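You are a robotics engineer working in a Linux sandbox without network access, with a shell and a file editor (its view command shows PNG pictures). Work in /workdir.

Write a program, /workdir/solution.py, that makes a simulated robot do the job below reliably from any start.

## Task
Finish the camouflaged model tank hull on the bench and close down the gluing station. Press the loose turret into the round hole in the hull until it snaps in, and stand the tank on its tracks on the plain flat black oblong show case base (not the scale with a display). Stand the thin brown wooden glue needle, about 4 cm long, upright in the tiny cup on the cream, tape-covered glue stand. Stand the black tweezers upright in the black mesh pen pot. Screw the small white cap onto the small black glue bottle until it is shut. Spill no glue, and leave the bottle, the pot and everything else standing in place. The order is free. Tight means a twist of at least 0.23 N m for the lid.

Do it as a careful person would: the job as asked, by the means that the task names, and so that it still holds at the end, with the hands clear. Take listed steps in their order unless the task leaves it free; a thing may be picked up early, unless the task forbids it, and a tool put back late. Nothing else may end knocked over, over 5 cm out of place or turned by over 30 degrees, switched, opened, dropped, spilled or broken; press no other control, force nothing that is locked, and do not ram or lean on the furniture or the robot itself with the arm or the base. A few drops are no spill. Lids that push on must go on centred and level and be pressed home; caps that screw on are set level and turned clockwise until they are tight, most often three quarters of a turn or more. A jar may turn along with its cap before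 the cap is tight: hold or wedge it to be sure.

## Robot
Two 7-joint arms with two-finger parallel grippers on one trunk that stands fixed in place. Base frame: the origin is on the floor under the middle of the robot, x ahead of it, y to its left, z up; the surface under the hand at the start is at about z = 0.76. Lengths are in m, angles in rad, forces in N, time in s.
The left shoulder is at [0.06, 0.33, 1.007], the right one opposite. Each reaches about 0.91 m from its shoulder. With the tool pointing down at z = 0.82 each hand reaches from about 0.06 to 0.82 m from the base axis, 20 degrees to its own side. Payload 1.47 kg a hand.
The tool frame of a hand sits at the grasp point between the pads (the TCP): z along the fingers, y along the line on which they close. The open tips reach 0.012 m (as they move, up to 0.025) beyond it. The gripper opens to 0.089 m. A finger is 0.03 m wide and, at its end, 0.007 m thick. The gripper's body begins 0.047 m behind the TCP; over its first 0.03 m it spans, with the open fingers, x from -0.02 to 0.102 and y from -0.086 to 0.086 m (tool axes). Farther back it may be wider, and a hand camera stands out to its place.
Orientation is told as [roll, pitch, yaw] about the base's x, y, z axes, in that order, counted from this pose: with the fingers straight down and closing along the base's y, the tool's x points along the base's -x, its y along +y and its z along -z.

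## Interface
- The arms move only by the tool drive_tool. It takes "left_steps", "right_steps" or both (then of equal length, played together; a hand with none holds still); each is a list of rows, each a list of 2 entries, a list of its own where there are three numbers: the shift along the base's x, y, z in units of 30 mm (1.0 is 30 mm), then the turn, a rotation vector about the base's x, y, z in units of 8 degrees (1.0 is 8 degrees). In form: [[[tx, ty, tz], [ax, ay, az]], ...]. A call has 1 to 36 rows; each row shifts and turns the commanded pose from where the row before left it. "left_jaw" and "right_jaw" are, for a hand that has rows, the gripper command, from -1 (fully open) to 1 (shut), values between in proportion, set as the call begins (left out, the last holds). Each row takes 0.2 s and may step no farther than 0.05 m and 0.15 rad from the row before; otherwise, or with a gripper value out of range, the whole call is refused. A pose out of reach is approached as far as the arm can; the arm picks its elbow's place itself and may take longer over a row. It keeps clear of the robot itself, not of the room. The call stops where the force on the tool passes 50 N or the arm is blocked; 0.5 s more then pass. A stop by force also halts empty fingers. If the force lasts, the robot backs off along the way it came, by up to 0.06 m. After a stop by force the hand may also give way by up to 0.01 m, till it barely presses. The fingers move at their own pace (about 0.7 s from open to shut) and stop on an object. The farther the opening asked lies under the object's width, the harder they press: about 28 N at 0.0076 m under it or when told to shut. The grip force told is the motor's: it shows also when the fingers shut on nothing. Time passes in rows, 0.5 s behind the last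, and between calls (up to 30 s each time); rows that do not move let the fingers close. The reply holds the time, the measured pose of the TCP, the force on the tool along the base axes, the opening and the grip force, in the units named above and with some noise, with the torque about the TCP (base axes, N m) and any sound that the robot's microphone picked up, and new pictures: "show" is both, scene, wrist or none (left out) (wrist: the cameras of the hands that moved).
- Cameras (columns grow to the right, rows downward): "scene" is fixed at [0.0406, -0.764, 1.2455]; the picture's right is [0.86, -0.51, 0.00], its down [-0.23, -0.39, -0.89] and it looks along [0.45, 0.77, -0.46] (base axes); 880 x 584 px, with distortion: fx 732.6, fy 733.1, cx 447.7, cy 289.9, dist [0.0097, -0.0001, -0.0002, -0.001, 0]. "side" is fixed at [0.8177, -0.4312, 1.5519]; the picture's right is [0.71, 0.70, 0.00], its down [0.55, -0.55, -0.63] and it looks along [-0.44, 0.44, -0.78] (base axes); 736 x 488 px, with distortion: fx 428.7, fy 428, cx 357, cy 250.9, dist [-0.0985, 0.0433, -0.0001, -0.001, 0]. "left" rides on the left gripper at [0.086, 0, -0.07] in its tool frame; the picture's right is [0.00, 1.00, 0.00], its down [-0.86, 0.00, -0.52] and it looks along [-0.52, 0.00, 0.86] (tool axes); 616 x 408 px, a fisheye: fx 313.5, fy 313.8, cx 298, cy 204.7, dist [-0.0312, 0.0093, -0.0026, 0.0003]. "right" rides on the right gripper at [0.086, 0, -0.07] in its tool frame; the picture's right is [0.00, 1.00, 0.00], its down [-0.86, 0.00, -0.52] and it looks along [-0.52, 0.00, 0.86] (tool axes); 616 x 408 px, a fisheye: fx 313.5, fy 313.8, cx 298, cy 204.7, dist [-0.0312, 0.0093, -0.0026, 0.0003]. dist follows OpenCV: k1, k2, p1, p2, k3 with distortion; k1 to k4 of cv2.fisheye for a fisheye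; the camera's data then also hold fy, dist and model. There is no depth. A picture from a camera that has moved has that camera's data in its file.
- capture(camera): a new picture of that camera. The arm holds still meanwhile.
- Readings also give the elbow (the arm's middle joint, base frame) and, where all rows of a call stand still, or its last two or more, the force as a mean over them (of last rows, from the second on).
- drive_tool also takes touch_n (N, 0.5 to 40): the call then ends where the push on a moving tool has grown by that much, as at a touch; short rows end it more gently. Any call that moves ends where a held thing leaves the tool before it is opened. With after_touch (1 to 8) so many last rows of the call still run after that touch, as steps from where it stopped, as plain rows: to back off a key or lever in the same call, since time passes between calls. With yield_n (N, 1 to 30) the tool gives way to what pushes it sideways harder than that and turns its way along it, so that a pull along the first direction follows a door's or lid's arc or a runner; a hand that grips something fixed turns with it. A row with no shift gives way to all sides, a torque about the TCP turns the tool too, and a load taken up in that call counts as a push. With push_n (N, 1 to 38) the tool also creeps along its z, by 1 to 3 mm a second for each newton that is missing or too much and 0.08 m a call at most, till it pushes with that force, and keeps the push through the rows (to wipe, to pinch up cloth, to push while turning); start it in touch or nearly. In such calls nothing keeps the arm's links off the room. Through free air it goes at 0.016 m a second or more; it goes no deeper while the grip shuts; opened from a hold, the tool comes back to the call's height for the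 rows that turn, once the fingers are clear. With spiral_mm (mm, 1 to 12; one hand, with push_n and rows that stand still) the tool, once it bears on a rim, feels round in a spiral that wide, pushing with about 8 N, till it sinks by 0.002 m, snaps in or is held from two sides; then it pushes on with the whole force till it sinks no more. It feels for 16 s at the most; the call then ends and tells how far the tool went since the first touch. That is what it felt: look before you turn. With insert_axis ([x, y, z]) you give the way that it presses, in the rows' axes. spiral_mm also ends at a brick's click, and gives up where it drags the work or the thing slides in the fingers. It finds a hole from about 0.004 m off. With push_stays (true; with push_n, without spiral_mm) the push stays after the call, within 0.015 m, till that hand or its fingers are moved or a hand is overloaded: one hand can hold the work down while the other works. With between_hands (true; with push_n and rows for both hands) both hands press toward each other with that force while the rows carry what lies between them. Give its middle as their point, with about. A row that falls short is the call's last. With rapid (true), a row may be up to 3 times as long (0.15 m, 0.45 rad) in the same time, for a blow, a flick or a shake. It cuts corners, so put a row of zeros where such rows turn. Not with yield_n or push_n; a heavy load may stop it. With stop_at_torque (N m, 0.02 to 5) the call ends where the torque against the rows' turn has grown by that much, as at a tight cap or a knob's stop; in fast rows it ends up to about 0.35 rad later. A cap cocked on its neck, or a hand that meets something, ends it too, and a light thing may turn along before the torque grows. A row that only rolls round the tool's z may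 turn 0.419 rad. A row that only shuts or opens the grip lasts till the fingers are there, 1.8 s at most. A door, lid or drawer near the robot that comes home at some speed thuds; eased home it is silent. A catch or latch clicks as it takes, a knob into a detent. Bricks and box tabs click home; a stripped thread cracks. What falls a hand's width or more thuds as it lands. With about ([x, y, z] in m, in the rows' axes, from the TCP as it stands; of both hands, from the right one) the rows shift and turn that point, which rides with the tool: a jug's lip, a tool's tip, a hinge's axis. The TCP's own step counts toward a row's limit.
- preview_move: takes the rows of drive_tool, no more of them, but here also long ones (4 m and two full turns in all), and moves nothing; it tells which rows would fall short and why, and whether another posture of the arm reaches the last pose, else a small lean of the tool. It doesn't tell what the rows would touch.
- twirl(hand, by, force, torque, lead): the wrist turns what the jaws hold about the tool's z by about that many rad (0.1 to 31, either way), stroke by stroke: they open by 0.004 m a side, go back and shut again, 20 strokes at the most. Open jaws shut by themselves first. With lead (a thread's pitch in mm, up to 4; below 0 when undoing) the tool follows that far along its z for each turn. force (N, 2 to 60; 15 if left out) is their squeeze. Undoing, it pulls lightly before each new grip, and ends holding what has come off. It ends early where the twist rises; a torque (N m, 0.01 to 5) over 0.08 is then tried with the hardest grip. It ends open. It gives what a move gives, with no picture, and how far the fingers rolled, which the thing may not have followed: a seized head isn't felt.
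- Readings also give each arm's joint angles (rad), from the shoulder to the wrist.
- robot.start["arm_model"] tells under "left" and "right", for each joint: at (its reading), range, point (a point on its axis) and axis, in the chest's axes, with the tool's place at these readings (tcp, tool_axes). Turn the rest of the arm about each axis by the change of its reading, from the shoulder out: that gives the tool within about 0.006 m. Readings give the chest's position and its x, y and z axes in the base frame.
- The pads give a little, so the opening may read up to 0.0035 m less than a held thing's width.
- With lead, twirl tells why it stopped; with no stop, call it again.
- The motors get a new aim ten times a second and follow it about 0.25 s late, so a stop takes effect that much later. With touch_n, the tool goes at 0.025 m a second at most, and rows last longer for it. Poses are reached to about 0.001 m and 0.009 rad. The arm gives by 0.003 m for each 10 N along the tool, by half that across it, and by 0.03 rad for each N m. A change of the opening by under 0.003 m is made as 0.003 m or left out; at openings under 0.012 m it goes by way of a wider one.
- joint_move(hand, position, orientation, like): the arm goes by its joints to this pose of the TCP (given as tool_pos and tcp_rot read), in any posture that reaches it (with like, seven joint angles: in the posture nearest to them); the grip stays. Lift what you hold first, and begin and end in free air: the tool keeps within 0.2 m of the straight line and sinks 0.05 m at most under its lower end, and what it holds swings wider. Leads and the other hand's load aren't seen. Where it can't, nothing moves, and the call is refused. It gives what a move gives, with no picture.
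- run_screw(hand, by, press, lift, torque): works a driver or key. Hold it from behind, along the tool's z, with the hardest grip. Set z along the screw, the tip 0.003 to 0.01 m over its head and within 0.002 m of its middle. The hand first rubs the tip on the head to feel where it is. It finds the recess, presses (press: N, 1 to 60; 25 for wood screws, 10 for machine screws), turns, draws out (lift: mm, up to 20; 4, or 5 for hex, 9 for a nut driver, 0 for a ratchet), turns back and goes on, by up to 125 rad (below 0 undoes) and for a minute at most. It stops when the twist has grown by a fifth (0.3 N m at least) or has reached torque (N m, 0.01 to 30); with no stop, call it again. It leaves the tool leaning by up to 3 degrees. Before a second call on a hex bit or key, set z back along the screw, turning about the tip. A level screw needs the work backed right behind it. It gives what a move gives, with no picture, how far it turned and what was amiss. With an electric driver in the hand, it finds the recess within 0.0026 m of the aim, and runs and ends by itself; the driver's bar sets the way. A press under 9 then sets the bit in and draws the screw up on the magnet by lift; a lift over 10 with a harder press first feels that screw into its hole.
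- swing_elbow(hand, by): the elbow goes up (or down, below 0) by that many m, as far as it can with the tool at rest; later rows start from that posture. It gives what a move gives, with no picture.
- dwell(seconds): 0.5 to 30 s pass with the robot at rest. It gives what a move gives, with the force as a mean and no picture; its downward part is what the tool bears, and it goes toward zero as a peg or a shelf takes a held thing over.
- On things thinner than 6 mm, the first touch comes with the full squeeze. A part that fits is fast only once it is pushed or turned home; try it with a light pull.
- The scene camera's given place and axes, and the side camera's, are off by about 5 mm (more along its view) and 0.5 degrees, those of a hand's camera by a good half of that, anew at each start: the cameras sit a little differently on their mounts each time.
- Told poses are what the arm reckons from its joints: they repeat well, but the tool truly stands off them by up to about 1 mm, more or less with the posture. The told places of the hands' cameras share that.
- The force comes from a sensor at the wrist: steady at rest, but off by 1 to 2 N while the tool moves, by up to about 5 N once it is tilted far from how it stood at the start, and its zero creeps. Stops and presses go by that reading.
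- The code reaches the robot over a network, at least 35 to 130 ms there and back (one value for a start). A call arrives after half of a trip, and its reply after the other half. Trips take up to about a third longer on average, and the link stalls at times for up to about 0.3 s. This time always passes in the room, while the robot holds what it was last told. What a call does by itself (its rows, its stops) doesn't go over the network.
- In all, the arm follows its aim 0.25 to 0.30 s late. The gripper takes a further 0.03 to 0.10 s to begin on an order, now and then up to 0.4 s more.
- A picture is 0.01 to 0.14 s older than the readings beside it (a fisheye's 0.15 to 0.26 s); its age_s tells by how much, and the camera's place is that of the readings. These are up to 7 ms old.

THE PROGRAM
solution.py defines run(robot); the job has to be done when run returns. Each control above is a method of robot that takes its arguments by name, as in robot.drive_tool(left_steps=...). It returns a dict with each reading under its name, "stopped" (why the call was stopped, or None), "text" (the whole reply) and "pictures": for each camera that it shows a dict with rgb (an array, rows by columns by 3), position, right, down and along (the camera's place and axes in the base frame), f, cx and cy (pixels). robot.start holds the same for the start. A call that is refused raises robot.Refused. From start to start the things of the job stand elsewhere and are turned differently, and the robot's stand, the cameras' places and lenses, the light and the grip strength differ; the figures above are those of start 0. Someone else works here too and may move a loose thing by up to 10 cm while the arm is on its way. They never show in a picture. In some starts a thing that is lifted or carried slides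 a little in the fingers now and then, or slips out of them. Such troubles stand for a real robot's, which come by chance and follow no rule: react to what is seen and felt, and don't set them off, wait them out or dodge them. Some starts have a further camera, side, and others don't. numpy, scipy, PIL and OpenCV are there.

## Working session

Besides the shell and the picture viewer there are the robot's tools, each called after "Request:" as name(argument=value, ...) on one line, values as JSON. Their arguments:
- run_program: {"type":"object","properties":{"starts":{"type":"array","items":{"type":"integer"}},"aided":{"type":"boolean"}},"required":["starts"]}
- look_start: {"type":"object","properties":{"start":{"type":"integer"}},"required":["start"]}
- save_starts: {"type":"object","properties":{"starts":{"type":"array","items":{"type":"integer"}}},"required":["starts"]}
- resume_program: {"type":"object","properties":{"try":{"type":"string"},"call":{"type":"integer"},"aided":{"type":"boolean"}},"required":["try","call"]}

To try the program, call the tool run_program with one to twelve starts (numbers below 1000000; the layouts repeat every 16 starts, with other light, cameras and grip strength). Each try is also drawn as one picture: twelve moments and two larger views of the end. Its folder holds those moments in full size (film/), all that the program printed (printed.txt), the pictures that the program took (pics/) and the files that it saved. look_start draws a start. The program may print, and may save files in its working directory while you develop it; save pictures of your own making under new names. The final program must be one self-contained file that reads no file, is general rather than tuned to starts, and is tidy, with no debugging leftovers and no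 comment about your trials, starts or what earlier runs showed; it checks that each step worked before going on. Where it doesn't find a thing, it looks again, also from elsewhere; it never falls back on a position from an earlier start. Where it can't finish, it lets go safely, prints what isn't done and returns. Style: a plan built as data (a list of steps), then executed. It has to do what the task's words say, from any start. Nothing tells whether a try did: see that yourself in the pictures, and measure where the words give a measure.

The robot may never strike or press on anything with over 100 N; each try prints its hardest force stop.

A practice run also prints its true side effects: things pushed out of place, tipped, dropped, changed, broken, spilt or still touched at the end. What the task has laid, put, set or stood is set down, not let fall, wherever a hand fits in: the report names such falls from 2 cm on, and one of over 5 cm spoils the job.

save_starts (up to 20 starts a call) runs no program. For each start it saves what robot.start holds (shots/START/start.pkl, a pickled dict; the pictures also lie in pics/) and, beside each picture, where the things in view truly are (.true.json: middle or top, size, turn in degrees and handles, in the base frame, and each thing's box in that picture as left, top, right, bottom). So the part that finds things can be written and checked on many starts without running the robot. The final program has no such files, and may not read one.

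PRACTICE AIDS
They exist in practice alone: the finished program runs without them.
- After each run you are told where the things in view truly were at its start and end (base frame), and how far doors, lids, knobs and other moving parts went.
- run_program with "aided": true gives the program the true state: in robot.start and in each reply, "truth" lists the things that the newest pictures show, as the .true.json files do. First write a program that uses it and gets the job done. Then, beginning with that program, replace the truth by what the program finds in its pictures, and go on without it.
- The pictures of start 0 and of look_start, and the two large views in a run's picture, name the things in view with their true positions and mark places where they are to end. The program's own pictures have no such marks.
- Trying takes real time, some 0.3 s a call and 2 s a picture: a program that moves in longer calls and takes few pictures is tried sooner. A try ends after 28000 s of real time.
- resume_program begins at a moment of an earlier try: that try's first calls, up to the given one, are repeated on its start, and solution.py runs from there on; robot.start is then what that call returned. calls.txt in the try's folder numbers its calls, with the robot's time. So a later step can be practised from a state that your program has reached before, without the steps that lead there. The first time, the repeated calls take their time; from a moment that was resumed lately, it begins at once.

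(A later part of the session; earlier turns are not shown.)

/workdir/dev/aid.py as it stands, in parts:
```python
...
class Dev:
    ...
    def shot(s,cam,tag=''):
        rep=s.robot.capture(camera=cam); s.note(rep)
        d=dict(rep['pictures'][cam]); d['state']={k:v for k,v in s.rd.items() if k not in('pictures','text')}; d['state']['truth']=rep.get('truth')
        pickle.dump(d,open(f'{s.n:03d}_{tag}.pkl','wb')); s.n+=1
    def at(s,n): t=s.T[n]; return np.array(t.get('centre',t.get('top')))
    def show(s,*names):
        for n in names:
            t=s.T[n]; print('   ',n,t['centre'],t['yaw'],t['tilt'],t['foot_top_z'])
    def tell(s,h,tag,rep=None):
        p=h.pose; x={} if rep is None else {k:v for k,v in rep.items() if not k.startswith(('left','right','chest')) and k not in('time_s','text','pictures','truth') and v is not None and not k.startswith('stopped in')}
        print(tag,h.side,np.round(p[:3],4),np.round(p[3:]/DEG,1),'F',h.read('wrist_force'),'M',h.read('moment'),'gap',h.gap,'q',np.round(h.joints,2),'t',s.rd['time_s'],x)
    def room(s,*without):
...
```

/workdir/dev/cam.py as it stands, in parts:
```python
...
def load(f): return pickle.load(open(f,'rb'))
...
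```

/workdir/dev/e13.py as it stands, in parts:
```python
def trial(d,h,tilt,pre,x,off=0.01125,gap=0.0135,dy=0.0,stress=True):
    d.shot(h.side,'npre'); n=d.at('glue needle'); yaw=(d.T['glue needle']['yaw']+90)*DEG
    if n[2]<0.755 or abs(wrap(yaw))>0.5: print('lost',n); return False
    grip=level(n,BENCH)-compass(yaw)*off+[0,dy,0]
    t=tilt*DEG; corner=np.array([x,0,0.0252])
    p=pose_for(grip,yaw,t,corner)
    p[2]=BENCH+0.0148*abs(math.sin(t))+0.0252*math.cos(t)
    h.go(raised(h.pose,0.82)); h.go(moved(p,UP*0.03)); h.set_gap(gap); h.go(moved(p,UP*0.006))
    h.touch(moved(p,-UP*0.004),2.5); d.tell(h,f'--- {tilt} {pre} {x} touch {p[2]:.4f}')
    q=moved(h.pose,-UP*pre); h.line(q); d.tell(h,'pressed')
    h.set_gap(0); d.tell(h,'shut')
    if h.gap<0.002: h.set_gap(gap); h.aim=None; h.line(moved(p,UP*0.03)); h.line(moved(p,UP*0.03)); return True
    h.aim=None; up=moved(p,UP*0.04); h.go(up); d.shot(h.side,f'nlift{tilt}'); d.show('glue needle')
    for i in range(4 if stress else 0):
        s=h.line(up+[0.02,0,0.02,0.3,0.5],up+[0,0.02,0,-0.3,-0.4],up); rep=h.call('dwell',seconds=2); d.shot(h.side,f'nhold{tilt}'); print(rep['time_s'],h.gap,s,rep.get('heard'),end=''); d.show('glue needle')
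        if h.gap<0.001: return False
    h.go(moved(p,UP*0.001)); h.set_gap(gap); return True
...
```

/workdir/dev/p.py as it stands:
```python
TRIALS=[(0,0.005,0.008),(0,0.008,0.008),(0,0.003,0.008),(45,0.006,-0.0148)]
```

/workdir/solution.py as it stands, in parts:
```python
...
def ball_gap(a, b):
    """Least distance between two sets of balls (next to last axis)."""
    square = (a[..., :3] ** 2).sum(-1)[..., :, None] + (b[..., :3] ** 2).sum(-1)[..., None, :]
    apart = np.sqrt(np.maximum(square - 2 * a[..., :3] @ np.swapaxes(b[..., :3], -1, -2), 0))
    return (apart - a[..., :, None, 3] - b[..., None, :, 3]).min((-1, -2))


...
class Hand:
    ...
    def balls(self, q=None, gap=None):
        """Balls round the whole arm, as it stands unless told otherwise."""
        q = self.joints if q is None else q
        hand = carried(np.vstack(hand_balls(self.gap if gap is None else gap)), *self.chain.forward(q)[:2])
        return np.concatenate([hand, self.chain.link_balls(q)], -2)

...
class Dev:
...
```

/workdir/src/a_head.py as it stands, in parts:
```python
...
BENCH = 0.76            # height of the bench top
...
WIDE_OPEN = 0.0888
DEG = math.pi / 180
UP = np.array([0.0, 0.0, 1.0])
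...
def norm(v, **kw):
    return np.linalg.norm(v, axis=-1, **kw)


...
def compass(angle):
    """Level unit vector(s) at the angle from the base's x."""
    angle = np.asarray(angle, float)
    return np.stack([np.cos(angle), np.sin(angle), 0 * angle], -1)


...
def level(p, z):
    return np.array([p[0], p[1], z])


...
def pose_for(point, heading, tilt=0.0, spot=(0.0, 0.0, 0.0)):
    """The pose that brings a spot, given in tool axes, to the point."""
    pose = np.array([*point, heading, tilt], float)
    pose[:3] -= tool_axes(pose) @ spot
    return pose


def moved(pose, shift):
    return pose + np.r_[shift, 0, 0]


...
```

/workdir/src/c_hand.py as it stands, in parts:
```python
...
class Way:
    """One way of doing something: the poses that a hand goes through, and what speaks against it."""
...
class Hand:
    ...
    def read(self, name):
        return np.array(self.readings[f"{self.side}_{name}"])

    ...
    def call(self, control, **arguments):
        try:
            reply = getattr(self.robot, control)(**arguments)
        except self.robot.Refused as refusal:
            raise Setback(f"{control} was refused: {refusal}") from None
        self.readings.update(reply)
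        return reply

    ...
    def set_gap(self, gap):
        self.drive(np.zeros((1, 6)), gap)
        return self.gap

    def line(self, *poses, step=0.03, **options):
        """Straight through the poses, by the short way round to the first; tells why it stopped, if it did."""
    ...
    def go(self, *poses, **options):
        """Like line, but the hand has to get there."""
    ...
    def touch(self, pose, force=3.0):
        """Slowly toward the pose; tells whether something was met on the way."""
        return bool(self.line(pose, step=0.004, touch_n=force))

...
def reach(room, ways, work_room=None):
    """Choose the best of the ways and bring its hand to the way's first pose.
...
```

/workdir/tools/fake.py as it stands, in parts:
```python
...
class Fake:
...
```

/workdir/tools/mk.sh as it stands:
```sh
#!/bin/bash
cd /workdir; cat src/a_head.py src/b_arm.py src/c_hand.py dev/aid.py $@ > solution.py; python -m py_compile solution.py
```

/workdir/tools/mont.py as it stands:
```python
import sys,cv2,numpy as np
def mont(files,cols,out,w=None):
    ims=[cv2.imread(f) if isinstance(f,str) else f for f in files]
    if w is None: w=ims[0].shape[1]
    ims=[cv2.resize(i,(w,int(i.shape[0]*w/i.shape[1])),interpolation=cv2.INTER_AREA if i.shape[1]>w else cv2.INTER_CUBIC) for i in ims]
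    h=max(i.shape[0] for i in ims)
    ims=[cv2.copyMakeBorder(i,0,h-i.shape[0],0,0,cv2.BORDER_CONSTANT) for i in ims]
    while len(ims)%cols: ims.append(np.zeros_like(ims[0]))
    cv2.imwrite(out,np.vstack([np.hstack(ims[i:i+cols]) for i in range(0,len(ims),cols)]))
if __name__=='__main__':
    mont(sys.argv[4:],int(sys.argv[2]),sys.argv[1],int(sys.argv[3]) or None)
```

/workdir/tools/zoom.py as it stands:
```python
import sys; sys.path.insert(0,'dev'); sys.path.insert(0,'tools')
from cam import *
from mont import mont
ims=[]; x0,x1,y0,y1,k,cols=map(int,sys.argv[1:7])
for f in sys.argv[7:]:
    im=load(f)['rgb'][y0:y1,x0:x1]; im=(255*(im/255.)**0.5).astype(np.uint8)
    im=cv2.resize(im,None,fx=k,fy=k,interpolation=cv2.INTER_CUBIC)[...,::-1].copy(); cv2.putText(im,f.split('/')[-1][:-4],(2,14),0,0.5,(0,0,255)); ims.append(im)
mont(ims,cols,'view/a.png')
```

Request:
resume_program(try="012_start0", call=9, aided=true)

```text
start 0: the program crashed; ended at 33 s after 9 calls; force stops 0; side effects: none; picture: runs/020_start0/film.png
truly, at the start (base frame, m): model tank hull middle [0.368, 0.074, 0.771], turned -106.0 degrees; case top [0.316, 0.19, 0.772], turned -86.0 degrees; glue needle middle [0.273, 0.125, 0.762], turned -90.0 degrees; glue cup top [0.331, -0.041, 0.779], turned -90.0 degrees; black tweezers middle [0.264, -0.289, 0.764], turned -65.0 degrees; pen pot top [0.62, -0.237, 0.764], turned 113.0 degrees; lens glue bottle middle [0.664, -0.089, 0.796], turned 116.0 degrees; curing box power switch middle [0.495, -0.365, 0.866], turned to 8.0 degrees (shut 8.0, open -8.0); show case middle [0.316, 0.19, 0.766], turned -86.0 degrees; lid middle [0.48, -0.22, 0.768], turned -90.0 degrees; used foil sheet middle [0.36, -0.212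, 0.76], its own corners [[0.309, -0.193, 0.76], [0.323, -0.251, 0.76], [0.41, -0.231, 0.76], [0.397, -0.172, 0.76]], 100% lying open; holographic foil sheet middle [0.345, -0.141, 0.76], its own corners [[0.282, -0.115, 0.76], [0.299, -0.192, 0.765], [0.408, -0.168, 0.76], [0.391, -0.09, 0.76]], 100% lying open; clear backing film middle [0.288, -0.196, 0.76], its own corners [[0.271, -0.174, 0.76], [0.284, -0.223, 0.76], [0.305, -0.217, 0.76], [0.292, -0.169, 0.76]], 100% lying open; dusting brush middle [0.462, 0.345, 0.765], turned -86.0 degrees; curing box start button middle [0.495, -0.49, 0.867], slid to -0.0 (shut 0.0, open 0.004); grey turret tray middle [0.585, 0.215, 0.768], turned -90.0 degrees
truly, at the end (base frame, m): model tank hull middle [0.368, 0.074, 0.771], turned -106.0 degrees; case top [0.316, 0.19, 0.772], turned -86.0 degrees; glue needle middle [0.272, 0.126, 0.762], turned -90.0 degrees; glue cup top [0.331, -0.041, 0.779], turned -90.0 degrees; black tweezers middle [0.264, -0.289, 0.764], turned -65.0 degrees; pen pot top [0.62, -0.237, 0.764], turned 113.0 degrees; lens glue bottle middle [0.664, -0.089, 0.796], turned 116.0 degrees; show case middle [0.316, 0.19, 0.766], turned -86.0 degrees; taped glue stand middle [0.327, -0.039, 0.779], turned -97.0 degrees; model stowage box middle [0.405, 0.03, 0.761], turned 20.0 degrees; rolled tape scrap middle [0.362, -0.034, 0.762], turned 7.0 degrees; model road wheel middle [0.376, -0.027, 0.762], turned -69.0 degrees; foil snippet middle [0.416, 0.008, 0.76], its own corners [[0.408, 0.017, 0.76], [0.406, 0.001, 0.76], [0.424, -0.001, 0.76], [0.426, 0.015, 0.76]], 100% lying open; foil snippet middle [0.415, -0.012, 0.76], its own corners [[0.405, -0.008, 0.76], [0.407, -0.02, 0.76], [0.425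, -0.016, 0.76], [0.423, -0.004, 0.76]], 100% lying open; model hatch middle [0.377, -0.051, 0.765], turned 40.0 degrees; model hatch middle [0.374, -0.061, 0.765], turned 7.0 degrees
truly, parts that move: curing box power switch turns from 8 (shut) to -8 (open) degrees: 8 at the start, 8 to 8 on the way, 8 at the end; curing box start button slides from 0 (shut) to 4 (open) mm: -0 at the start, -0 to -0 on the way, -0 at the end
--- 0 0.005 0.008 touch 0.7852 right [0.2541 0.1243 0.785 ] [-0.  -0.1] F [0.1 0.  0.6] M [-0.01  0.    0.01] gap 0.0136 q [ 1.34  0.37 -0.18  2.14  0.11  0.64  1.09] t 29.9 {}
pressed right [0.2541 0.1245 0.785 ] [-0.1  0. ] F [-2.2 -3.9 10.6] M [-0.18 -0.03 -0.03] gap 0.014 q [ 1.34  0.37 -0.18  2.14  0.11  0.64  1.09] t 30.8 {}
shut right [0.2544 0.1257 0.7845] [-0.1  0.1] F [-0.7 -1.9  9.3] M [-0.06  0.01  0.02] gap 0.0032 q [ 1.34  0.37 -0.18  2.14  0.11  0.63  1.09] t 32.0 {}
Traceback (most recent call last):
  File "solution.py", line 541, in run
    if not trial(d,h,*a): return
           ~~~~~^^^^^^^^
  File "solution.py", line 533, in trial
    h.aim=None; up=moved(p,UP*0.04); h.go(up); d.shot(h.side,f'nlift{tilt}'); d.show('glue needle')
                                     ~~~~^^^^
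  File "solution.py", line 353, in go
    raise Setback(f"the {self.side} hand was {stopped}")
<run_path>.Setback: the right hand was stopped in row 2 (right hand): the held thing left the tool; the commanded pose is now the measured one
```

```bash
cd /workdir; sed -i 's/up+\[0.02,0,0.02,0.3,0.5\],up+\[0,0.02,0,-0.3,-0.4\],up/up+[0.05,0,0.02,0.3,-1.0],up+[0,0.02,0,-0.3,-0.4],up/' dev/e13.py; echo "TRIALS=[(60,0.003,-0.0148),(65,0.003,-0.0148),(55,0.005,-0.0148),(50,0.005,-0.0148)]" > dev/p.py; tools/mk.sh dev/e13.py dev/p.py
```

```text
(no output)
```

Request:
resume_program(try="012_start0", call=9, aided=true)

```text
start 0: the program crashed; ended at 40 s after 15 calls; force stops 0; side effects: glue needle is still touched; picture: runs/021_start0/film.png
truly, at the start (base frame, m): model tank hull middle [0.368, 0.074, 0.771], turned -106.0 degrees; case top [0.316, 0.19, 0.772], turned -86.0 degrees; glue needle middle [0.273, 0.125, 0.762], turned -90.0 degrees; glue cup top [0.331, -0.041, 0.779], turned -90.0 degrees; black tweezers middle [0.264, -0.289, 0.764], turned -65.0 degrees; pen pot top [0.62, -0.237, 0.764], turned 113.0 degrees; lens glue bottle middle [0.664, -0.089, 0.796], turned 116.0 degrees; curing box power switch middle [0.495, -0.365, 0.866], turned to 8.0 degrees (shut 8.0, open -8.0); show case middle [0.316, 0.19, 0.766], turned -86.0 degrees; lid middle [0.48, -0.22, 0.768], turned -90.0 degrees; used foil sheet middle [0.36, -0.212, 0.76], its own corners [[0.309, -0.193, 0.76], [0.323, -0.251, 0.76], [0.41, -0.231, 0.76], [0.397, -0.172, 0.76]], 100% lying open; holographic foil sheet middle [0.345, -0.141, 0.76], its own corners [[0.282, -0.115, 0.76], [0.299, -0.192, 0.765], [0.408, -0.168, 0.76], [0.391, -0.09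, 0.76]], 100% lying open; clear backing film middle [0.288, -0.196, 0.76], its own corners [[0.271, -0.174, 0.76], [0.284, -0.223, 0.76], [0.305, -0.217, 0.76], [0.292, -0.169, 0.76]], 100% lying open; dusting brush middle [0.462, 0.345, 0.765], turned -86.0 degrees; curing box start button middle [0.495, -0.49, 0.867], slid to -0.0 (shut 0.0, open 0.004); grey turret tray middle [0.585, 0.215, 0.768], turned -90.0 degrees
truly, at the end (base frame, m): model tank hull middle [0.368, 0.074, 0.771], turned -106.0 degrees; case top [0.316, 0.19, 0.772], turned -86.0 degrees; glue needle middle [0.262, 0.14, 0.795], turned -107.0 degrees; glue cup top [0.331, -0.041, 0.779], turned -90.0 degrees; black tweezers middle [0.264, -0.289, 0.764], turned -65.0 degrees; pen pot top [0.62, -0.237, 0.764], turned 113.0 degrees; lens glue bottle middle [0.664, -0.089, 0.796], turned 116.0 degrees; show case middle [0.316, 0.19, 0.766], turned -86.0 degrees; taped glue stand middle [0.327, -0.039, 0.779], turned -97.0 degrees; model stowage box middle [0.405, 0.03, 0.761], turned 20.0 degrees; rolled tape scrap middle [0.362, -0.034, 0.762], turned 7.0 degrees; model road wheel middle [0.376, -0.027, 0.762], turned -69.0 degrees; foil snippet middle [0.416, 0.008, 0.76], its own corners [[0.408, 0.017, 0.76], [0.406, 0.001, 0.76], [0.424, -0.001, 0.76], [0.426, 0.015, 0.76]], 100% lying open; nearly empty bag of model parts middle [0.325, 0.354, 0.765]; foil snippet middle [0.415, -0.012, 0.76], its own corners [[0.405, -0.008, 0.76], [0.407, -0.02, 0.76], [0.425, -0.016, 0.76], [0.423, -0.004, 0.76]], 100% lying open; model hatch middle [0.377, -0.051, 0.765], turned 40.0 degrees
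truly, parts that move: curing box power switch turns from 8 (shut) to -8 (open) degrees: 8 at the start, 8 to 8 on the way, 8 at the end; curing box start button slides from 0 (shut) to 4 (open) mm: -0 at the start, -0 to -0 on the way, -0 at the end
--- 60 0.003 -0.0148 touch 0.7854 right [0.2463 0.1241 0.7856] [-0.1 60. ] F [ 0.7 -0.9 -0.7] M [ 0.06 -0.08  0.11] gap 0.0136 q [ 2.04  0.58 -0.52  2.17 -1.12  0.88  2.53] t 29.1 {}
pressed right [0.2465 0.1242 0.7855] [-0.2 60.1] F [-0.4 -2.7  6.4] M [ 0.   -0.15  0.1 ] gap 0.0136 q [ 2.04  0.59 -0.52  2.17 -1.12  0.88  2.53] t 30.0 {}
shut right [0.2469 0.1249 0.785 ] [-0.2 60.3] F [ 0.  -2.4  7.1] M [ 0.01 -0.15  0.07] gap 0.0036 q [ 2.04  0.59 -0.52  2.16 -1.12  0.88  2.53] t 31.2 {}
    glue needle [0.272, 0.125, 0.802] -90.0 89 [0.8, 0.804]
40.0 0.0036 None None    glue needle [0.262, 0.14, 0.795] -107.0 65 [0.786, 0.804]
Traceback (most recent call last):
  File "solution.py", line 541, in run
    if not trial(d,h,*a): return
           ~~~~~^^^^^^^^
  File "solution.py", line 535, in trial
    s=h.line(up+[0.05,0,0.02,0.3,-1.0],up+[0,0.02,0,-0.3,-0.4],up); rep=h.call('dwell',seconds=2); d.shot(h.side,f'nhold{tilt}'); print(rep['time_s'],h.gap,s,rep.get('heard'),end=''); d.show('glue needle')
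  File "solution.py", line 342, in line
    stopped = self.drive(rows[first:first + 36], **options)["stopped"]
              ~~~~~~~~~~^^^^^^^^^^^^^^^^^^^^^^^^^^^^^^^^^^^
  File "solution.py", line 321, in drive
    reply = self.call("drive_tool", **options)
  File "solution.py", line 312, in call
    raise Setback(f"{control} was refused: {refusal}") from None
<run_path>.Setback: drive_tool was refused: row 1 steps farther than a row can; nothing moved
```

```bash
cd /workdir; python - <<'E'
s=open('dev/e13.py').read()
s=s.replace("s=h.line(up+[0.05,0,0.02,0.3,-1.0],up+[0,0.02,0,-0.3,-0.4],up);","s=h.line(up+[0.05,0,0.02,0.3,-1.0],up+[0,0.02,0,-0.1,-0.4],up)\n        if norm(h.pose-up)>0.02: print(h.readings['text']); h.aim=None\n       ")
open('dev/e13.py','w').write(s)
E
tools/mk.sh dev/e13.py dev/p.py; python - <<'E'
import pickle
d=pickle.load(open('/workdir/runs/021_start0/002_nhold60.pkl','rb'))
print({k:v for k,v in d['state'].items() if k.startswith('right') or not k.startswith(('left','truth','arm'))})
E
```

```text
{'stopped': None, 'time_s': 40.0, 'right_tool_pos': [0.2487, 0.144, 0.8272], 'right_tcp_rot': [-0.005, 0.627, 2.871], 'right_wrist_force': [0.2, -0.2, -1.0], 'right_moment': [0.0, -0.06, 0.01], 'right_finger_gap': 0.0036, 'right_gripper_force': 25.3, 'right_joint angles': [1.873, 0.44, -0.499, 2.035, -0.562, 0.866, 2.08], 'right_elbow': [0.034, -0.1639, 1.252], 'chest position': [-0.0, -0.0001, 1.007], 'chest axes': [[1.0, 0.0, 0.0], [0.0, 1.0, 0.0], [0.0, 0.0, 1.0]], 'taken': '', 'right_mean force': [0.22, -0.23, -1.14], "right joints allow a turn about the tool's z of": [1.222, -5.236], 'stopped in row 3 (right hand)': "the force on the tool changed by as much as was asked; the commanded pose now lies on the row's line, as far along as the tool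 got", 'right hand out of reach, approached as far as the arm can': 'row 18 (row 18: the arm would meet the other arm; short by 0.004 m and 0.087 rad)'}
```

```bash
cd /workdir; cat > tools/lib.py <<'E'
import sys,types,pickle,numpy as np
sys.path.insert(0,'/workdir/tools'); sys.path.insert(0,'/workdir/dev')
def sol(path='/workdir/solution.py'):
    m=types.ModuleType('sol'); sys.modules['sol']=m; exec(compile(open(path).read(),path,'exec'),m.__dict__); return m
E
python - <<'E'
import sys; sys.path.insert(0,'tools')
from lib import *
from fake import Fake
S=sol(); f=Fake(S.__dict__,0); d=S.Dev(f)
st=pickle.load(open('/workdir/runs/021_start0/002_nhold60.pkl','rb'))['state']; d.rd.update(st)
a=d.R.balls(); b=d.L.balls()
D=np.linalg.norm(a[:,None,:3]-b[None,:,:3],axis=-1)-a[:,None,3]-b[None,:,3]
for k in np.argsort(D.ravel())[:5]:
    i,j=np.unravel_index(k,D.shape); print(i-len(a),j-len(b),D[i,j].round(3),a[i].round(3),b[j].round(3))
print(S.ball_gap(a,S.TRUNK))
E
```

```text
-1 -8 0.033 [0.109 0.181 1.027 0.05 ] [0.06  0.33  1.007 0.075]
-9 -8 0.037 [0.118 0.179 1.014 0.05 ] [0.06  0.33  1.007 0.075]
-10 -8 0.059 [0.147 0.171 0.973 0.05 ] [0.06  0.33  1.007 0.075]
-16 -8 0.09 [0.176 0.178 0.937 0.039] [0.06  0.33  1.007 0.075]
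-2 -8 0.097 [0.12  0.109 1.049 0.06 ] [0.06  0.33  1.007 0.075]
-0.07299992537317329
```

Request:
resume_program(try="012_start0", call=9, aided=true)

```text
start 0: the program ran to its end; ended at 62 s after 23 calls; force stops 0; side effects: none; picture: runs/022_start0/film.png
truly, at the start (base frame, m): model tank hull middle [0.368, 0.074, 0.771], turned -106.0 degrees; case top [0.316, 0.19, 0.772], turned -86.0 degrees; glue needle middle [0.273, 0.125, 0.762], turned -90.0 degrees; glue cup top [0.331, -0.041, 0.779], turned -90.0 degrees; black tweezers middle [0.264, -0.289, 0.764], turned -65.0 degrees; pen pot top [0.62, -0.237, 0.764], turned 113.0 degrees; lens glue bottle middle [0.664, -0.089, 0.796], turned 116.0 degrees; curing box power switch middle [0.495, -0.365, 0.866], turned to 8.0 degrees (shut 8.0, open -8.0); show case middle [0.316, 0.19, 0.766], turned -86.0 degrees; lid middle [0.48, -0.22, 0.768], turned -90.0 degrees; used foil sheet middle [0.36, -0.212, 0.76], its own corners [[0.309, -0.193, 0.76], [0.323, -0.251, 0.76], [0.41, -0.231, 0.76], [0.397, -0.172, 0.76]], 100% lying open; holographic foil sheet middle [0.345, -0.141, 0.76], its own corners [[0.282, -0.115, 0.76], [0.299, -0.192, 0.765], [0.408, -0.168, 0.76], [0.391, -0.09, 0.76]], 100% lying open; clear backing film middle [0.288, -0.196, 0.76], its own corners [[0.271, -0.174, 0.76], [0.284, -0.223, 0.76], [0.305, -0.217, 0.76], [0.292, -0.169, 0.76]], 100% lying open; dusting brush middle [0.462, 0.345, 0.765], turned -86.0 degrees; curing box start button middle [0.495, -0.49, 0.867], slid to -0.0 (shut 0.0, open 0.004); grey turret tray middle [0.585, 0.215, 0.768], turned -90.0 degrees
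truly, at the end (base frame, m): model tank hull middle [0.368, 0.074, 0.771], turned -106.0 degrees; case top [0.316, 0.19, 0.772], turned -86.0 degrees; glue needle middle [0.289, 0.146, 0.762], turned -85.0 degrees; glue cup top [0.331, -0.041, 0.779], turned -90.0 degrees; black tweezers middle [0.264, -0.289, 0.764], turned -65.0 degrees; pen pot top [0.62, -0.237, 0.764], turned 113.0 degrees; lens glue bottle middle [0.664, -0.089, 0.796], turned 116.0 degrees; show case middle [0.316, 0.19, 0.766], turned -86.0 degrees; taped glue stand middle [0.327, -0.039, 0.779], turned -97.0 degrees; model stowage box middle [0.405, 0.03, 0.761], turned 20.0 degrees; rolled tape scrap middle [0.362, -0.034, 0.762], turned 7.0 degrees; model road wheel middle [0.376, -0.027, 0.762], turned -69.0 degrees; foil snippet middle [0.416, 0.008, 0.76], its own corners [[0.408, 0.017, 0.76], [0.406, 0.001, 0.76], [0.424, -0.001, 0.76], [0.426, 0.015, 0.76]], 100% lying open; foil snippet middle [0.415, -0.012, 0.76], its own corners [[0.405, -0.008, 0.76], [0.407, -0.02, 0.76], [0.425, -0.016, 0.76], [0.423, -0.004, 0.76]], 100% lying open; model hatch middle [0.377, -0.051, 0.765], turned 40.0 degrees; model hatch middle [0.374, -0.061, 0.765], turned 7.0 degrees
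truly, parts that move: curing box power switch turns from 8 (shut) to -8 (open) degrees: 8 at the start, 8 to 8 on the way, 8 at the end; curing box start button slides from 0 (shut) to 4 (open) mm: -0 at the start, -0 to -0 on the way, -0 at the end
--- 60 0.003 -0.0148 touch 0.7854 right [0.2464 0.1244 0.7855] [ 0.3 60. ] F [ 0.8 -0.9 -0.8] M [ 0.08 -0.07  0.12] gap 0.0136 q [ 2.04  0.58 -0.52  2.17 -1.13  0.87  2.53] t 29.2 {}
pressed right [0.2465 0.1244 0.7854] [ 0.2 60.2] F [-0.4 -3.   6.4] M [ 0.02 -0.14  0.11] gap 0.0136 q [ 2.04  0.59 -0.52  2.17 -1.13  0.88  2.53] t 30.0 {}
shut right [0.2465 0.1248 0.7852] [ 0.1 60.4] F [-0.1 -1.9  5.8] M [ 0.04 -0.19  0.1 ] gap 0.0036 q [ 2.04  0.59 -0.52  2.17 -1.13  0.88  2.53] t 31.1 {}
    glue needle [0.273, 0.126, 0.802] -90.0 90 [0.8, 0.804]
40.2 0.0036 None None    glue needle [0.274, 0.126, 0.802] -91.0 90 [0.8, 0.804]
47.6 0.0036 None None    glue needle [0.274, 0.126, 0.801] -91.0 89 [0.799, 0.803]
54.9 0.0036 None None    glue needle [0.274, 0.126, 0.802] -90.0 90 [0.8, 0.803]
62.2 0.0 None None    glue needle [0.289, 0.146, 0.762] -85.0 90 [0.759, 0.764]
```

```bash
cd /workdir; python tools/zoom.py 275 325 235 335 6 5 runs/022_start0/00[1-5]*.pkl; cat runs/022_start0/calls.txt | tail -16
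```

```text
17 31.1 s drive_tool
18 32.1 s drive_tool
19 32.9 s drive_tool
20 33.0 s capture
21 37.6 s drive_tool
22 40.2 s dwell
23 40.3 s capture
24 45.0 s drive_tool
25 47.6 s dwell
26 47.6 s capture
27 52.3 s drive_tool
28 54.9 s dwell
29 55.0 s capture
30 59.6 s drive_tool
31 62.2 s dwell
32 62.3 s capture
```

View /workdir/view/a.png

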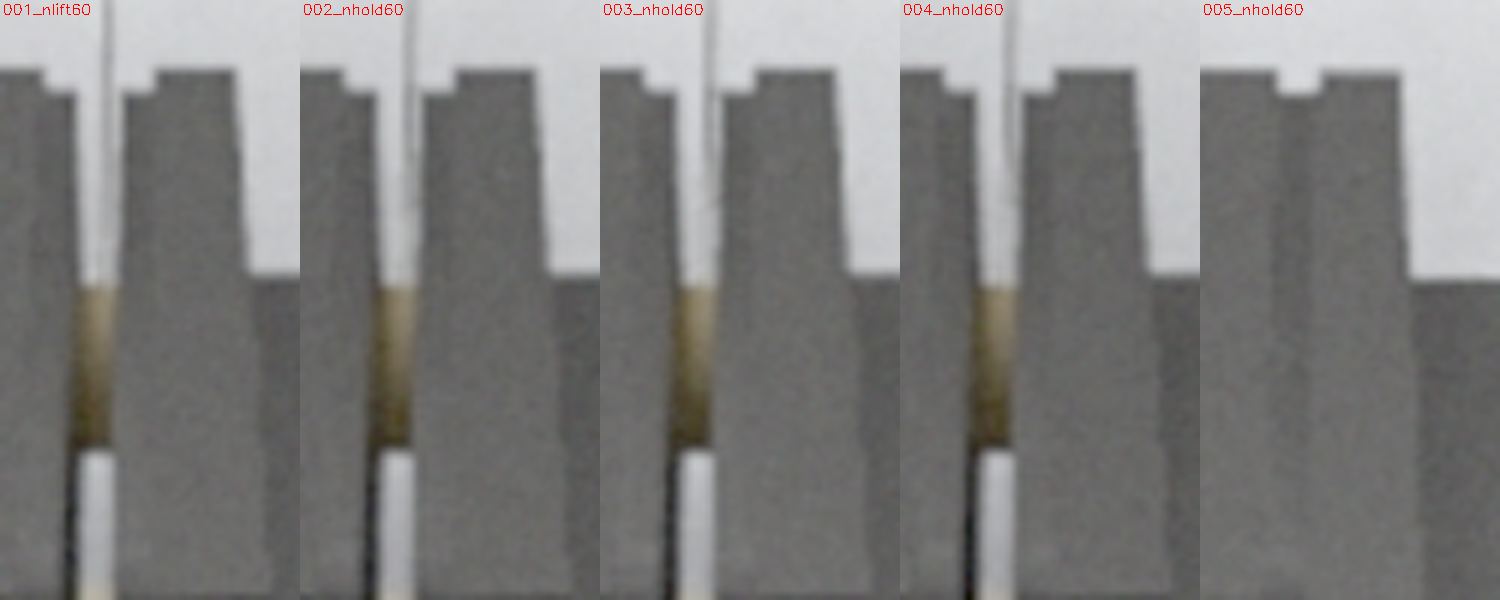

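```bash
cd /workdir; python - <<'E'
import pickle,glob,numpy as np
def edge(p,lo,hi):
    s=p[lo:hi]; a,b=s[:2].mean(),s[-2:].mean(); return lo+((s-b)/(a-b)).sum()
for f in sorted(glob.glob('runs/022_start0/00[1-4]*.pkl'))+sorted(glob.glob('runs/021_start0/00[1-2]*.pkl'))+sorted(glob.glob('runs/015_start0/*n[lh]*.pkl'))+glob.glob('runs/019_start0/*nl*.pkl'):
    im=pickle.load(open(f,'rb'))['rgb'].astype(float)
    p=im[:,290:292,2].mean(1); q=im[:,280:283,2].mean(1)
    g=np.diff(p); i=270+np.argmin(g[270:300]); j=295+np.argmax(g[295:325])
    print(f[5:], round(edge(p,i-3,i+5),2), round(edge(p,j-3,j+5),2), round(edge(q,241,253),2))
E
cat > dev/e14.py <<'E'
def run(robot):
    d=Dev(robot); h=d.R
    n=d.at('black tweezers'); yaw=d.T['black tweezers']['yaw']*DEG; grip=level(n,BENCH+0.0045)-compass(yaw)*0.058
    p=pose_for(level(grip,BENCH),yaw,45*DEG,[-0.0148,0,0.0252])
    reach(d.room(),[Way(d.L,[d.L.rest],WIDE_OPEN)])
    w=reach(d.room(),[Way(h,[moved(p,UP*0.04),p],0.02)]); h.set_gap(0.02); d.tell(h,'pre'); d.shot(h.side,'pre')
    h.go(moved(w.poses[1],UP*0.006)); h.touch(moved(w.poses[1],-UP*0.004),2.5); d.tell(h,'touch')
    h.set_gap(0); d.tell(h,'shut'); d.shot(h.side,'shut')
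    up=moved(p,[0.05,0,0.16]); h.go(moved(p,UP*0.03),up); d.shot(h.side,'up'); d.show('black tweezers')
    for i in range(10):
        s=h.line(up+[0.05,0,0.02,0.3,-0.7],up+[0.05,0.05,0,0.1,-0.4],up)
        if norm(h.pose-up)>0.02: print(h.readings['text']); h.aim=None
        rep=h.call('dwell',seconds=2); d.shot(h.side,f'hold'); print(rep['time_s'],h.gap,s,rep.get('heard'),end=''); d.show('black tweezers')
        if h.gap<0.001: return False
E
tools/mk.sh dev/e14.py
```

```text
022_start0/001_nlift60.pkl 282.43 310.52 246.87
022_start0/002_nhold60.pkl 282.53 310.45 246.87
022_start0/003_nhold60.pkl 282.42 310.41 246.86
022_start0/004_nhold60.pkl 282.46 310.42 246.86
021_start0/001_nlift60.pkl 282.92 310.35 246.85
021_start0/002_nhold60.pkl 282.4 318.93 246.87
015_start0/001_nlift45.pkl 284.05 311.54 246.79
015_start0/002_nhold45.pkl 284.02 311.61 246.74
015_start0/003_nhold45.pkl 284.05 311.53 246.92
015_start0/004_nhold45.pkl 284.07 311.61 246.8
015_start0/005_nhold45.pkl 284.01 311.48 246.84
015_start0/007_nlift40.pkl 286.4 314.98 247.04
015_start0/008_nhold40.pkl 286.48 314.81 247.15
015_start0/009_nhold40.pkl 286.38 314.79 247.07
015_start0/010_nhold40.pkl 286.36 314.85 247.13
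015_start0/011_nhold40.pkl 286.44 314.85 247.07
015_start0/013_nlift50.pkl 283.81 311.24 246.78
015_start0/014_nhold50.pkl 283.62 311.06 246.8
015_start0/015_nhold50.pkl 283.43 310.97 246.9
015_start0/016_nhold50.pkl 283.39 311.38 247.11
015_start0/017_nhold50.pkl 283.59 311.31 247.21
019_start0/002_nlift.pkl 283.19 311.2 246.84
```

Request:
run_program(starts=[0], aided=true)

```text
start 0: the program ran to its end; ended at 34 s after 19 calls; force stops 0; side effects: none; picture: runs/023_start0/film.png
truly, at the start (base frame, m): model tank hull middle [0.368, 0.074, 0.771], turned -106.0 degrees; case top [0.316, 0.19, 0.772], turned -86.0 degrees; glue needle middle [0.273, 0.125, 0.762], turned -90.0 degrees; glue cup top [0.331, -0.041, 0.779], turned -90.0 degrees; black tweezers middle [0.264, -0.289, 0.764], turned -65.0 degrees; pen pot top [0.62, -0.237, 0.764], turned 113.0 degrees; lens glue bottle middle [0.664, -0.089, 0.796], turned 116.0 degrees; curing box power switch middle [0.495, -0.365, 0.866], turned to 8.0 degrees (shut 8.0, open -8.0); show case middle [0.316, 0.19, 0.766], turned -86.0 degrees; lid middle [0.48, -0.22, 0.768], turned -90.0 degrees; used foil sheet middle [0.36, -0.212, 0.76], its own corners [[0.309, -0.193, 0.76], [0.323, -0.251, 0.76], [0.41, -0.231, 0.76], [0.397, -0.172, 0.76]], 100% lying open; holographic foil sheet middle [0.345, -0.141, 0.76], its own corners [[0.282, -0.115, 0.76], [0.299, -0.192, 0.765], [0.408, -0.168, 0.76], [0.391, -0.09, 0.76]], 100% lying open; clear backing film middle [0.288, -0.196, 0.76], its own corners [[0.271, -0.174, 0.76], [0.284, -0.223, 0.76], [0.305, -0.217, 0.76], [0.292, -0.169, 0.76]], 100% lying open; dusting brush middle [0.462, 0.345, 0.765], turned -86.0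 degrees; curing box start button middle [0.495, -0.49, 0.867], slid to -0.0 (shut 0.0, open 0.004); grey turret tray middle [0.585, 0.215, 0.768], turned -90.0 degrees
truly, at the end (base frame, m): model tank hull middle [0.368, 0.074, 0.771], turned -106.0 degrees; case top [0.316, 0.19, 0.772], turned -86.0 degrees; glue needle middle [0.273, 0.125, 0.762], turned -90.0 degrees; glue cup top [0.331, -0.041, 0.779], turned -90.0 degrees; black tweezers middle [0.364, -0.245, 0.765], turned -69.0 degrees; pen pot top [0.62, -0.237, 0.764], turned 113.0 degrees; lens glue bottle middle [0.664, -0.089, 0.796], turned 116.0 degrees; black tweezers leaf middle [0.357, -0.239, 0.765], turned to -0.0 degrees (shut 0.0, open 2.0); used foil sheet middle [0.361, -0.211, 0.76], its own corners [[0.31, -0.193, 0.76], [0.324, -0.251, 0.76], [0.411, -0.23, 0.76], [0.397, -0.171, 0.76]], 100% lying open; clear backing film middle [0.297, -0.187, 0.763], its own corners [[0.275, -0.172, 0.76], [0.323, -0.181, 0.761], [0.319, -0.199, 0.77], [0.271, -0.194, 0.76]], 100% lying open; holographic foil sheet middle [0.346, -0.14, 0.76], its own corners [[0.283, -0.114, 0.76], [0.301, -0.191, 0.765], [0.41, -0.167, 0.76], [0.392, -0.089, 0.76]], 100% lying open; curing box power switch middle [0.495, -0.365, 0.866], turned to 8.0 degrees (shut 8.0, open -8.0); model road wheel middle [0.23, -0.216, 0.762], turned 22.0 degrees; model road wheel middle [0.216, -0.218, 0.762], turned 50.0 degrees; lid middle [0.48, -0.22, 0.768], turned -90.0 degrees; model road wheel middle [0.384, -0.08, 0.766], turned 83.0 degrees
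truly, parts that move: curing box power switch turns from 8 (shut) to -8 (open) degrees: 8 at the start, 8 to 8 on the way, 8 at the end; curing box start button slides from 0 (shut) to 4 (open) mm: -0 at the start, -0 to -0 on the way, -0 at the end; black tweezers leaf turns from 0 (shut) to 2 (open) degrees: -0 at the start, -0 to -0 on the way, -0 at the end
pre right [ 0.2364 -0.2297  0.8279] [-65.3  45.1] F [ 0.3  0.9 -1.3] M [-0.22 -0.03 -0.07] gap 0.0196 q [ 0.3  -0.39  0.88  2.87 -0.35  1.06  2.47] t 17.6 {}
touch right [ 0.2362 -0.2291  0.7886] [-65.2  45.1] F [ 0.5  0.7 -0.1] M [-0.13 -0.02 -0.05] gap 0.0196 q [ 0.14 -0.16  1.    2.86 -0.56  0.98  2.7 ] t 20.1 {}
shut right [ 0.2363 -0.2291  0.7886] [-65.2  45.1] F [ 0.3  0.5 -0.9] M [-0.14 -0.02 -0.04] gap 0.002 q [ 0.14 -0.16  1.    2.86 -0.56  0.98  2.7 ] t 21.1 {}
    black tweezers [0.312, -0.291, 0.924] -65.0 0 [0.919, 0.928]
29.4 0.002 None None    black tweezers [0.313, -0.291, 0.924] -65.0 0 [0.92, 0.929]
time_s: 31.4
left_tool_pos: [0.3006, 0.4193, 1.1213]
left_tcp_rot: [-0.002, 0.002, -3.138]
left_wrist_force: [0.0, 0.0, 0.1]
left_moment: [0.0, 0.0, 0.0]
left_finger_gap: 0.0888
left_gripper_force: 0.2
left_joint angles: [0.173, -0.778, -0.3, 2.201, -0.211, 1.689, -0.066]
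left_elbow: [-0.1052, 0.375, 1.2512]
right_tool_pos: [0.3359, -0.2302, 0.9677]
right_tcp_rot: [-0.002, 0.098, 2.302]
right_wrist_force: [0.3, -0.1, -0.2]
right_moment: [0.02, 0.05, 0.0]
right_finger_gap: 0.0
right_gripper_force: 22.4
right_joint angles: [0.471, -0.656, -0.049, 2.621, -0.136, 1.148, 1.325]
right_elbow: [-0.0609, -0.3949, 1.2711]
right joints allow a turn about the tool's z of: [2.967, -5.585]
chest position: [-0.0, -0.0, 1.007]
chest axes: [[1.0, -0.0001, 0.0], [0.0001, 1.0, -0.0001], [0.0, 0.0001, 1.0]]
heard: thud
stopped in row 8 (right hand): the held thing left the tool; the commanded pose is now the measured one
34.0 0.0 stopped in row 8 (right hand): the held thing left the tool; the commanded pose is now the measured one None    black tweezers [0.364, -0.245, 0.765] -69.0 180 [0.76, 0.77]
```

```bash
cd /workdir; cat > dev/e15.py <<'E'
def stress(d,h,up,name,n):
    t0=d.rd['time_s']
    for i in range(n):
        s=h.line(up+[0.05,0,0.02,0.3,-0.5],up+[0.05,0.05,0,0.1,-0.3],up)
        if norm(h.pose-up)>0.02: print([(k,v) for k,v in h.readings.items() if 'reach' in k]); h.aim=None
        rep=h.call('dwell',seconds=1); d.shot(h.side,f'hold'); print(round(rep['time_s']-t0,1),h.gap,s,rep.get('heard'),end=''); d.show(name)
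        if h.gap<0.001: return False
def run(robot):
    d=Dev(robot); h=d.R
    reach(d.room(),[Way(d.L,[d.L.rest],WIDE_OPEN)])
    c=d.at('glue cup^')+[0.149,-0.179,0]
    p=pose_for(level(c,0.789),math.pi*0.75,0)
    w=reach(d.room(),[Way(h,[moved(p,UP*0.1)],0.035)]); h.set_gap(0.035); d.shot(h.side,'pre'); p[:2]=d.at('lid')[:2]
    h.go(moved(p,UP*0.1),p); h.set_gap(0); d.tell(h,'shut')
    up=moved(p,[-0.1,0.1,0.1]); h.go(moved(p,UP*0.1),up); stress(d,h,up,'lid',14)
E
tools/mk.sh dev/e15.py
```

```text
(no output)
```

Request:
run_program(starts=[0], aided=true)

```text
start 0: the program ran to its end; ended at 81 s after 50 calls; force stops 0; side effects: glue bottle/cap is still touched; picture: runs/024_start0/film.png
truly, at the start (base frame, m): model tank hull middle [0.368, 0.074, 0.771], turned -106.0 degrees; case top [0.316, 0.19, 0.772], turned -86.0 degrees; glue needle middle [0.273, 0.125, 0.762], turned -90.0 degrees; glue cup top [0.331, -0.041, 0.779], turned -90.0 degrees; black tweezers middle [0.264, -0.289, 0.764], turned -65.0 degrees; pen pot top [0.62, -0.237, 0.764], turned 113.0 degrees; lens glue bottle middle [0.664, -0.089, 0.796], turned 116.0 degrees; curing box power switch middle [0.495, -0.365, 0.866], turned to 8.0 degrees (shut 8.0, open -8.0); show case middle [0.316, 0.19, 0.766], turned -86.0 degrees; lid middle [0.48, -0.22, 0.768], turned -90.0 degrees; used foil sheet middle [0.36, -0.212, 0.76], its own corners [[0.309, -0.193, 0.76], [0.323, -0.251, 0.76], [0.41, -0.231, 0.76], [0.397, -0.172, 0.76]], 100% lying open; holographic foil sheet middle [0.345, -0.141, 0.76], its own corners [[0.282, -0.115, 0.76], [0.299, -0.192, 0.765], [0.408, -0.168, 0.76], [0.391, -0.09, 0.76]], 100% lying open; clear backing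 film middle [0.288, -0.196, 0.76], its own corners [[0.271, -0.174, 0.76], [0.284, -0.223, 0.76], [0.305, -0.217, 0.76], [0.292, -0.169, 0.76]], 100% lying open; dusting brush middle [0.462, 0.345, 0.765], turned -86.0 degrees; curing box start button middle [0.495, -0.49, 0.867], slid to -0.0 (shut 0.0, open 0.004); grey turret tray middle [0.585, 0.215, 0.768], turned -90.0 degrees
truly, at the end (base frame, m): model tank hull middle [0.368, 0.074, 0.771], turned -106.0 degrees; case top [0.316, 0.19, 0.772], turned -86.0 degrees; glue needle middle [0.273, 0.125, 0.762], turned -90.0 degrees; glue cup top [0.331, -0.041, 0.779], turned -90.0 degrees; black tweezers middle [0.264, -0.289, 0.764], turned -65.0 degrees; pen pot top [0.62, -0.237, 0.764], turned 113.0 degrees; lens glue bottle middle [0.664, -0.089, 0.796], turned 116.0 degrees; lid middle [0.378, -0.12, 0.872], turned -95.0 degrees; model stowage box middle [0.377, -0.085, 0.766], turned -79.0 degrees; model road wheel middle [0.384, -0.08, 0.766], turned 83.0 degrees; model hatch middle [0.37, -0.079, 0.765], turned 3.0 degrees; model stowage box middle [0.396, -0.074, 0.766], turned 75.0 degrees; model hatch middle [0.375, -0.071, 0.765], turned -7.0 degrees; model stowage box middle [0.384, -0.069, 0.766], turned 85.0 degrees; model stowage box middle [0.365, -0.069, 0.766], turned -61.0 degrees; small parts tin middle [0.38, -0.066, 0.769], turned -90.0 degrees
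truly, parts that move: curing box power switch turns from 8 (shut) to -8 (open) degrees: 8 at the start, 8 to 8 on the way, 8 at the end; curing box start button slides from 0 (shut) to 4 (open) mm: -0 at the start, -0 to -0 on the way, -0 at the end; black tweezers leaf turns from 0 (shut) to 2 (open) degrees: -0 at the start, -0 to -0 on the way, -0 at the end
shut right [ 0.4799 -0.2207  0.7893] [134.8  -0.2] F [-0.2  0.2  0. ] M [-0.03 -0.03  0.  ] gap 0.0176 q [ 1.01  0.27 -0.74  2.37  0.32  0.59 -2.33] t 14.2 {}
4.4 0.0172 None None    lid [0.38, -0.12, 0.868] -92.0 0 [0.86, 0.876]
9.1 0.0172 None None    lid [0.38, -0.12, 0.868] -92.0 0 [0.86, 0.876]
13.6 0.0172 None None    lid [0.38, -0.12, 0.868] -92.0 0 [0.86, 0.876]
18.2 0.0172 None None    lid [0.379, -0.12, 0.87] -94.0 0 [0.862, 0.878]
22.7 0.0172 None None    lid [0.379, -0.12, 0.87] -94.0 1 [0.862, 0.878]
27.2 0.0172 None None    lid [0.379, -0.12, 0.87] -93.0 0 [0.862, 0.878]
31.7 0.0172 None None    lid [0.379, -0.12, 0.87] -94.0 0 [0.862, 0.878]
36.3 0.0172 None None    lid [0.379, -0.12, 0.871] -94.0 1 [0.863, 0.879]
40.8 0.0172 None None    lid [0.379, -0.12, 0.871] -95.0 1 [0.863, 0.879]
45.3 0.0172 None None    lid [0.379, -0.12, 0.871] -94.0 1 [0.863, 0.879]
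49.9 0.0172 None None    lid [0.379, -0.12, 0.871] -94.0 1 [0.863, 0.879]
54.5 0.0172 None None    lid [0.379, -0.12, 0.871] -94.0 1 [0.863, 0.879]
59.0 0.0172 None None    lid [0.379, -0.12, 0.872] -95.0 1 [0.864, 0.88]
63.7 0.0172 None None    lid [0.378, -0.12, 0.872] -95.0 1 [0.864, 0.881]
```

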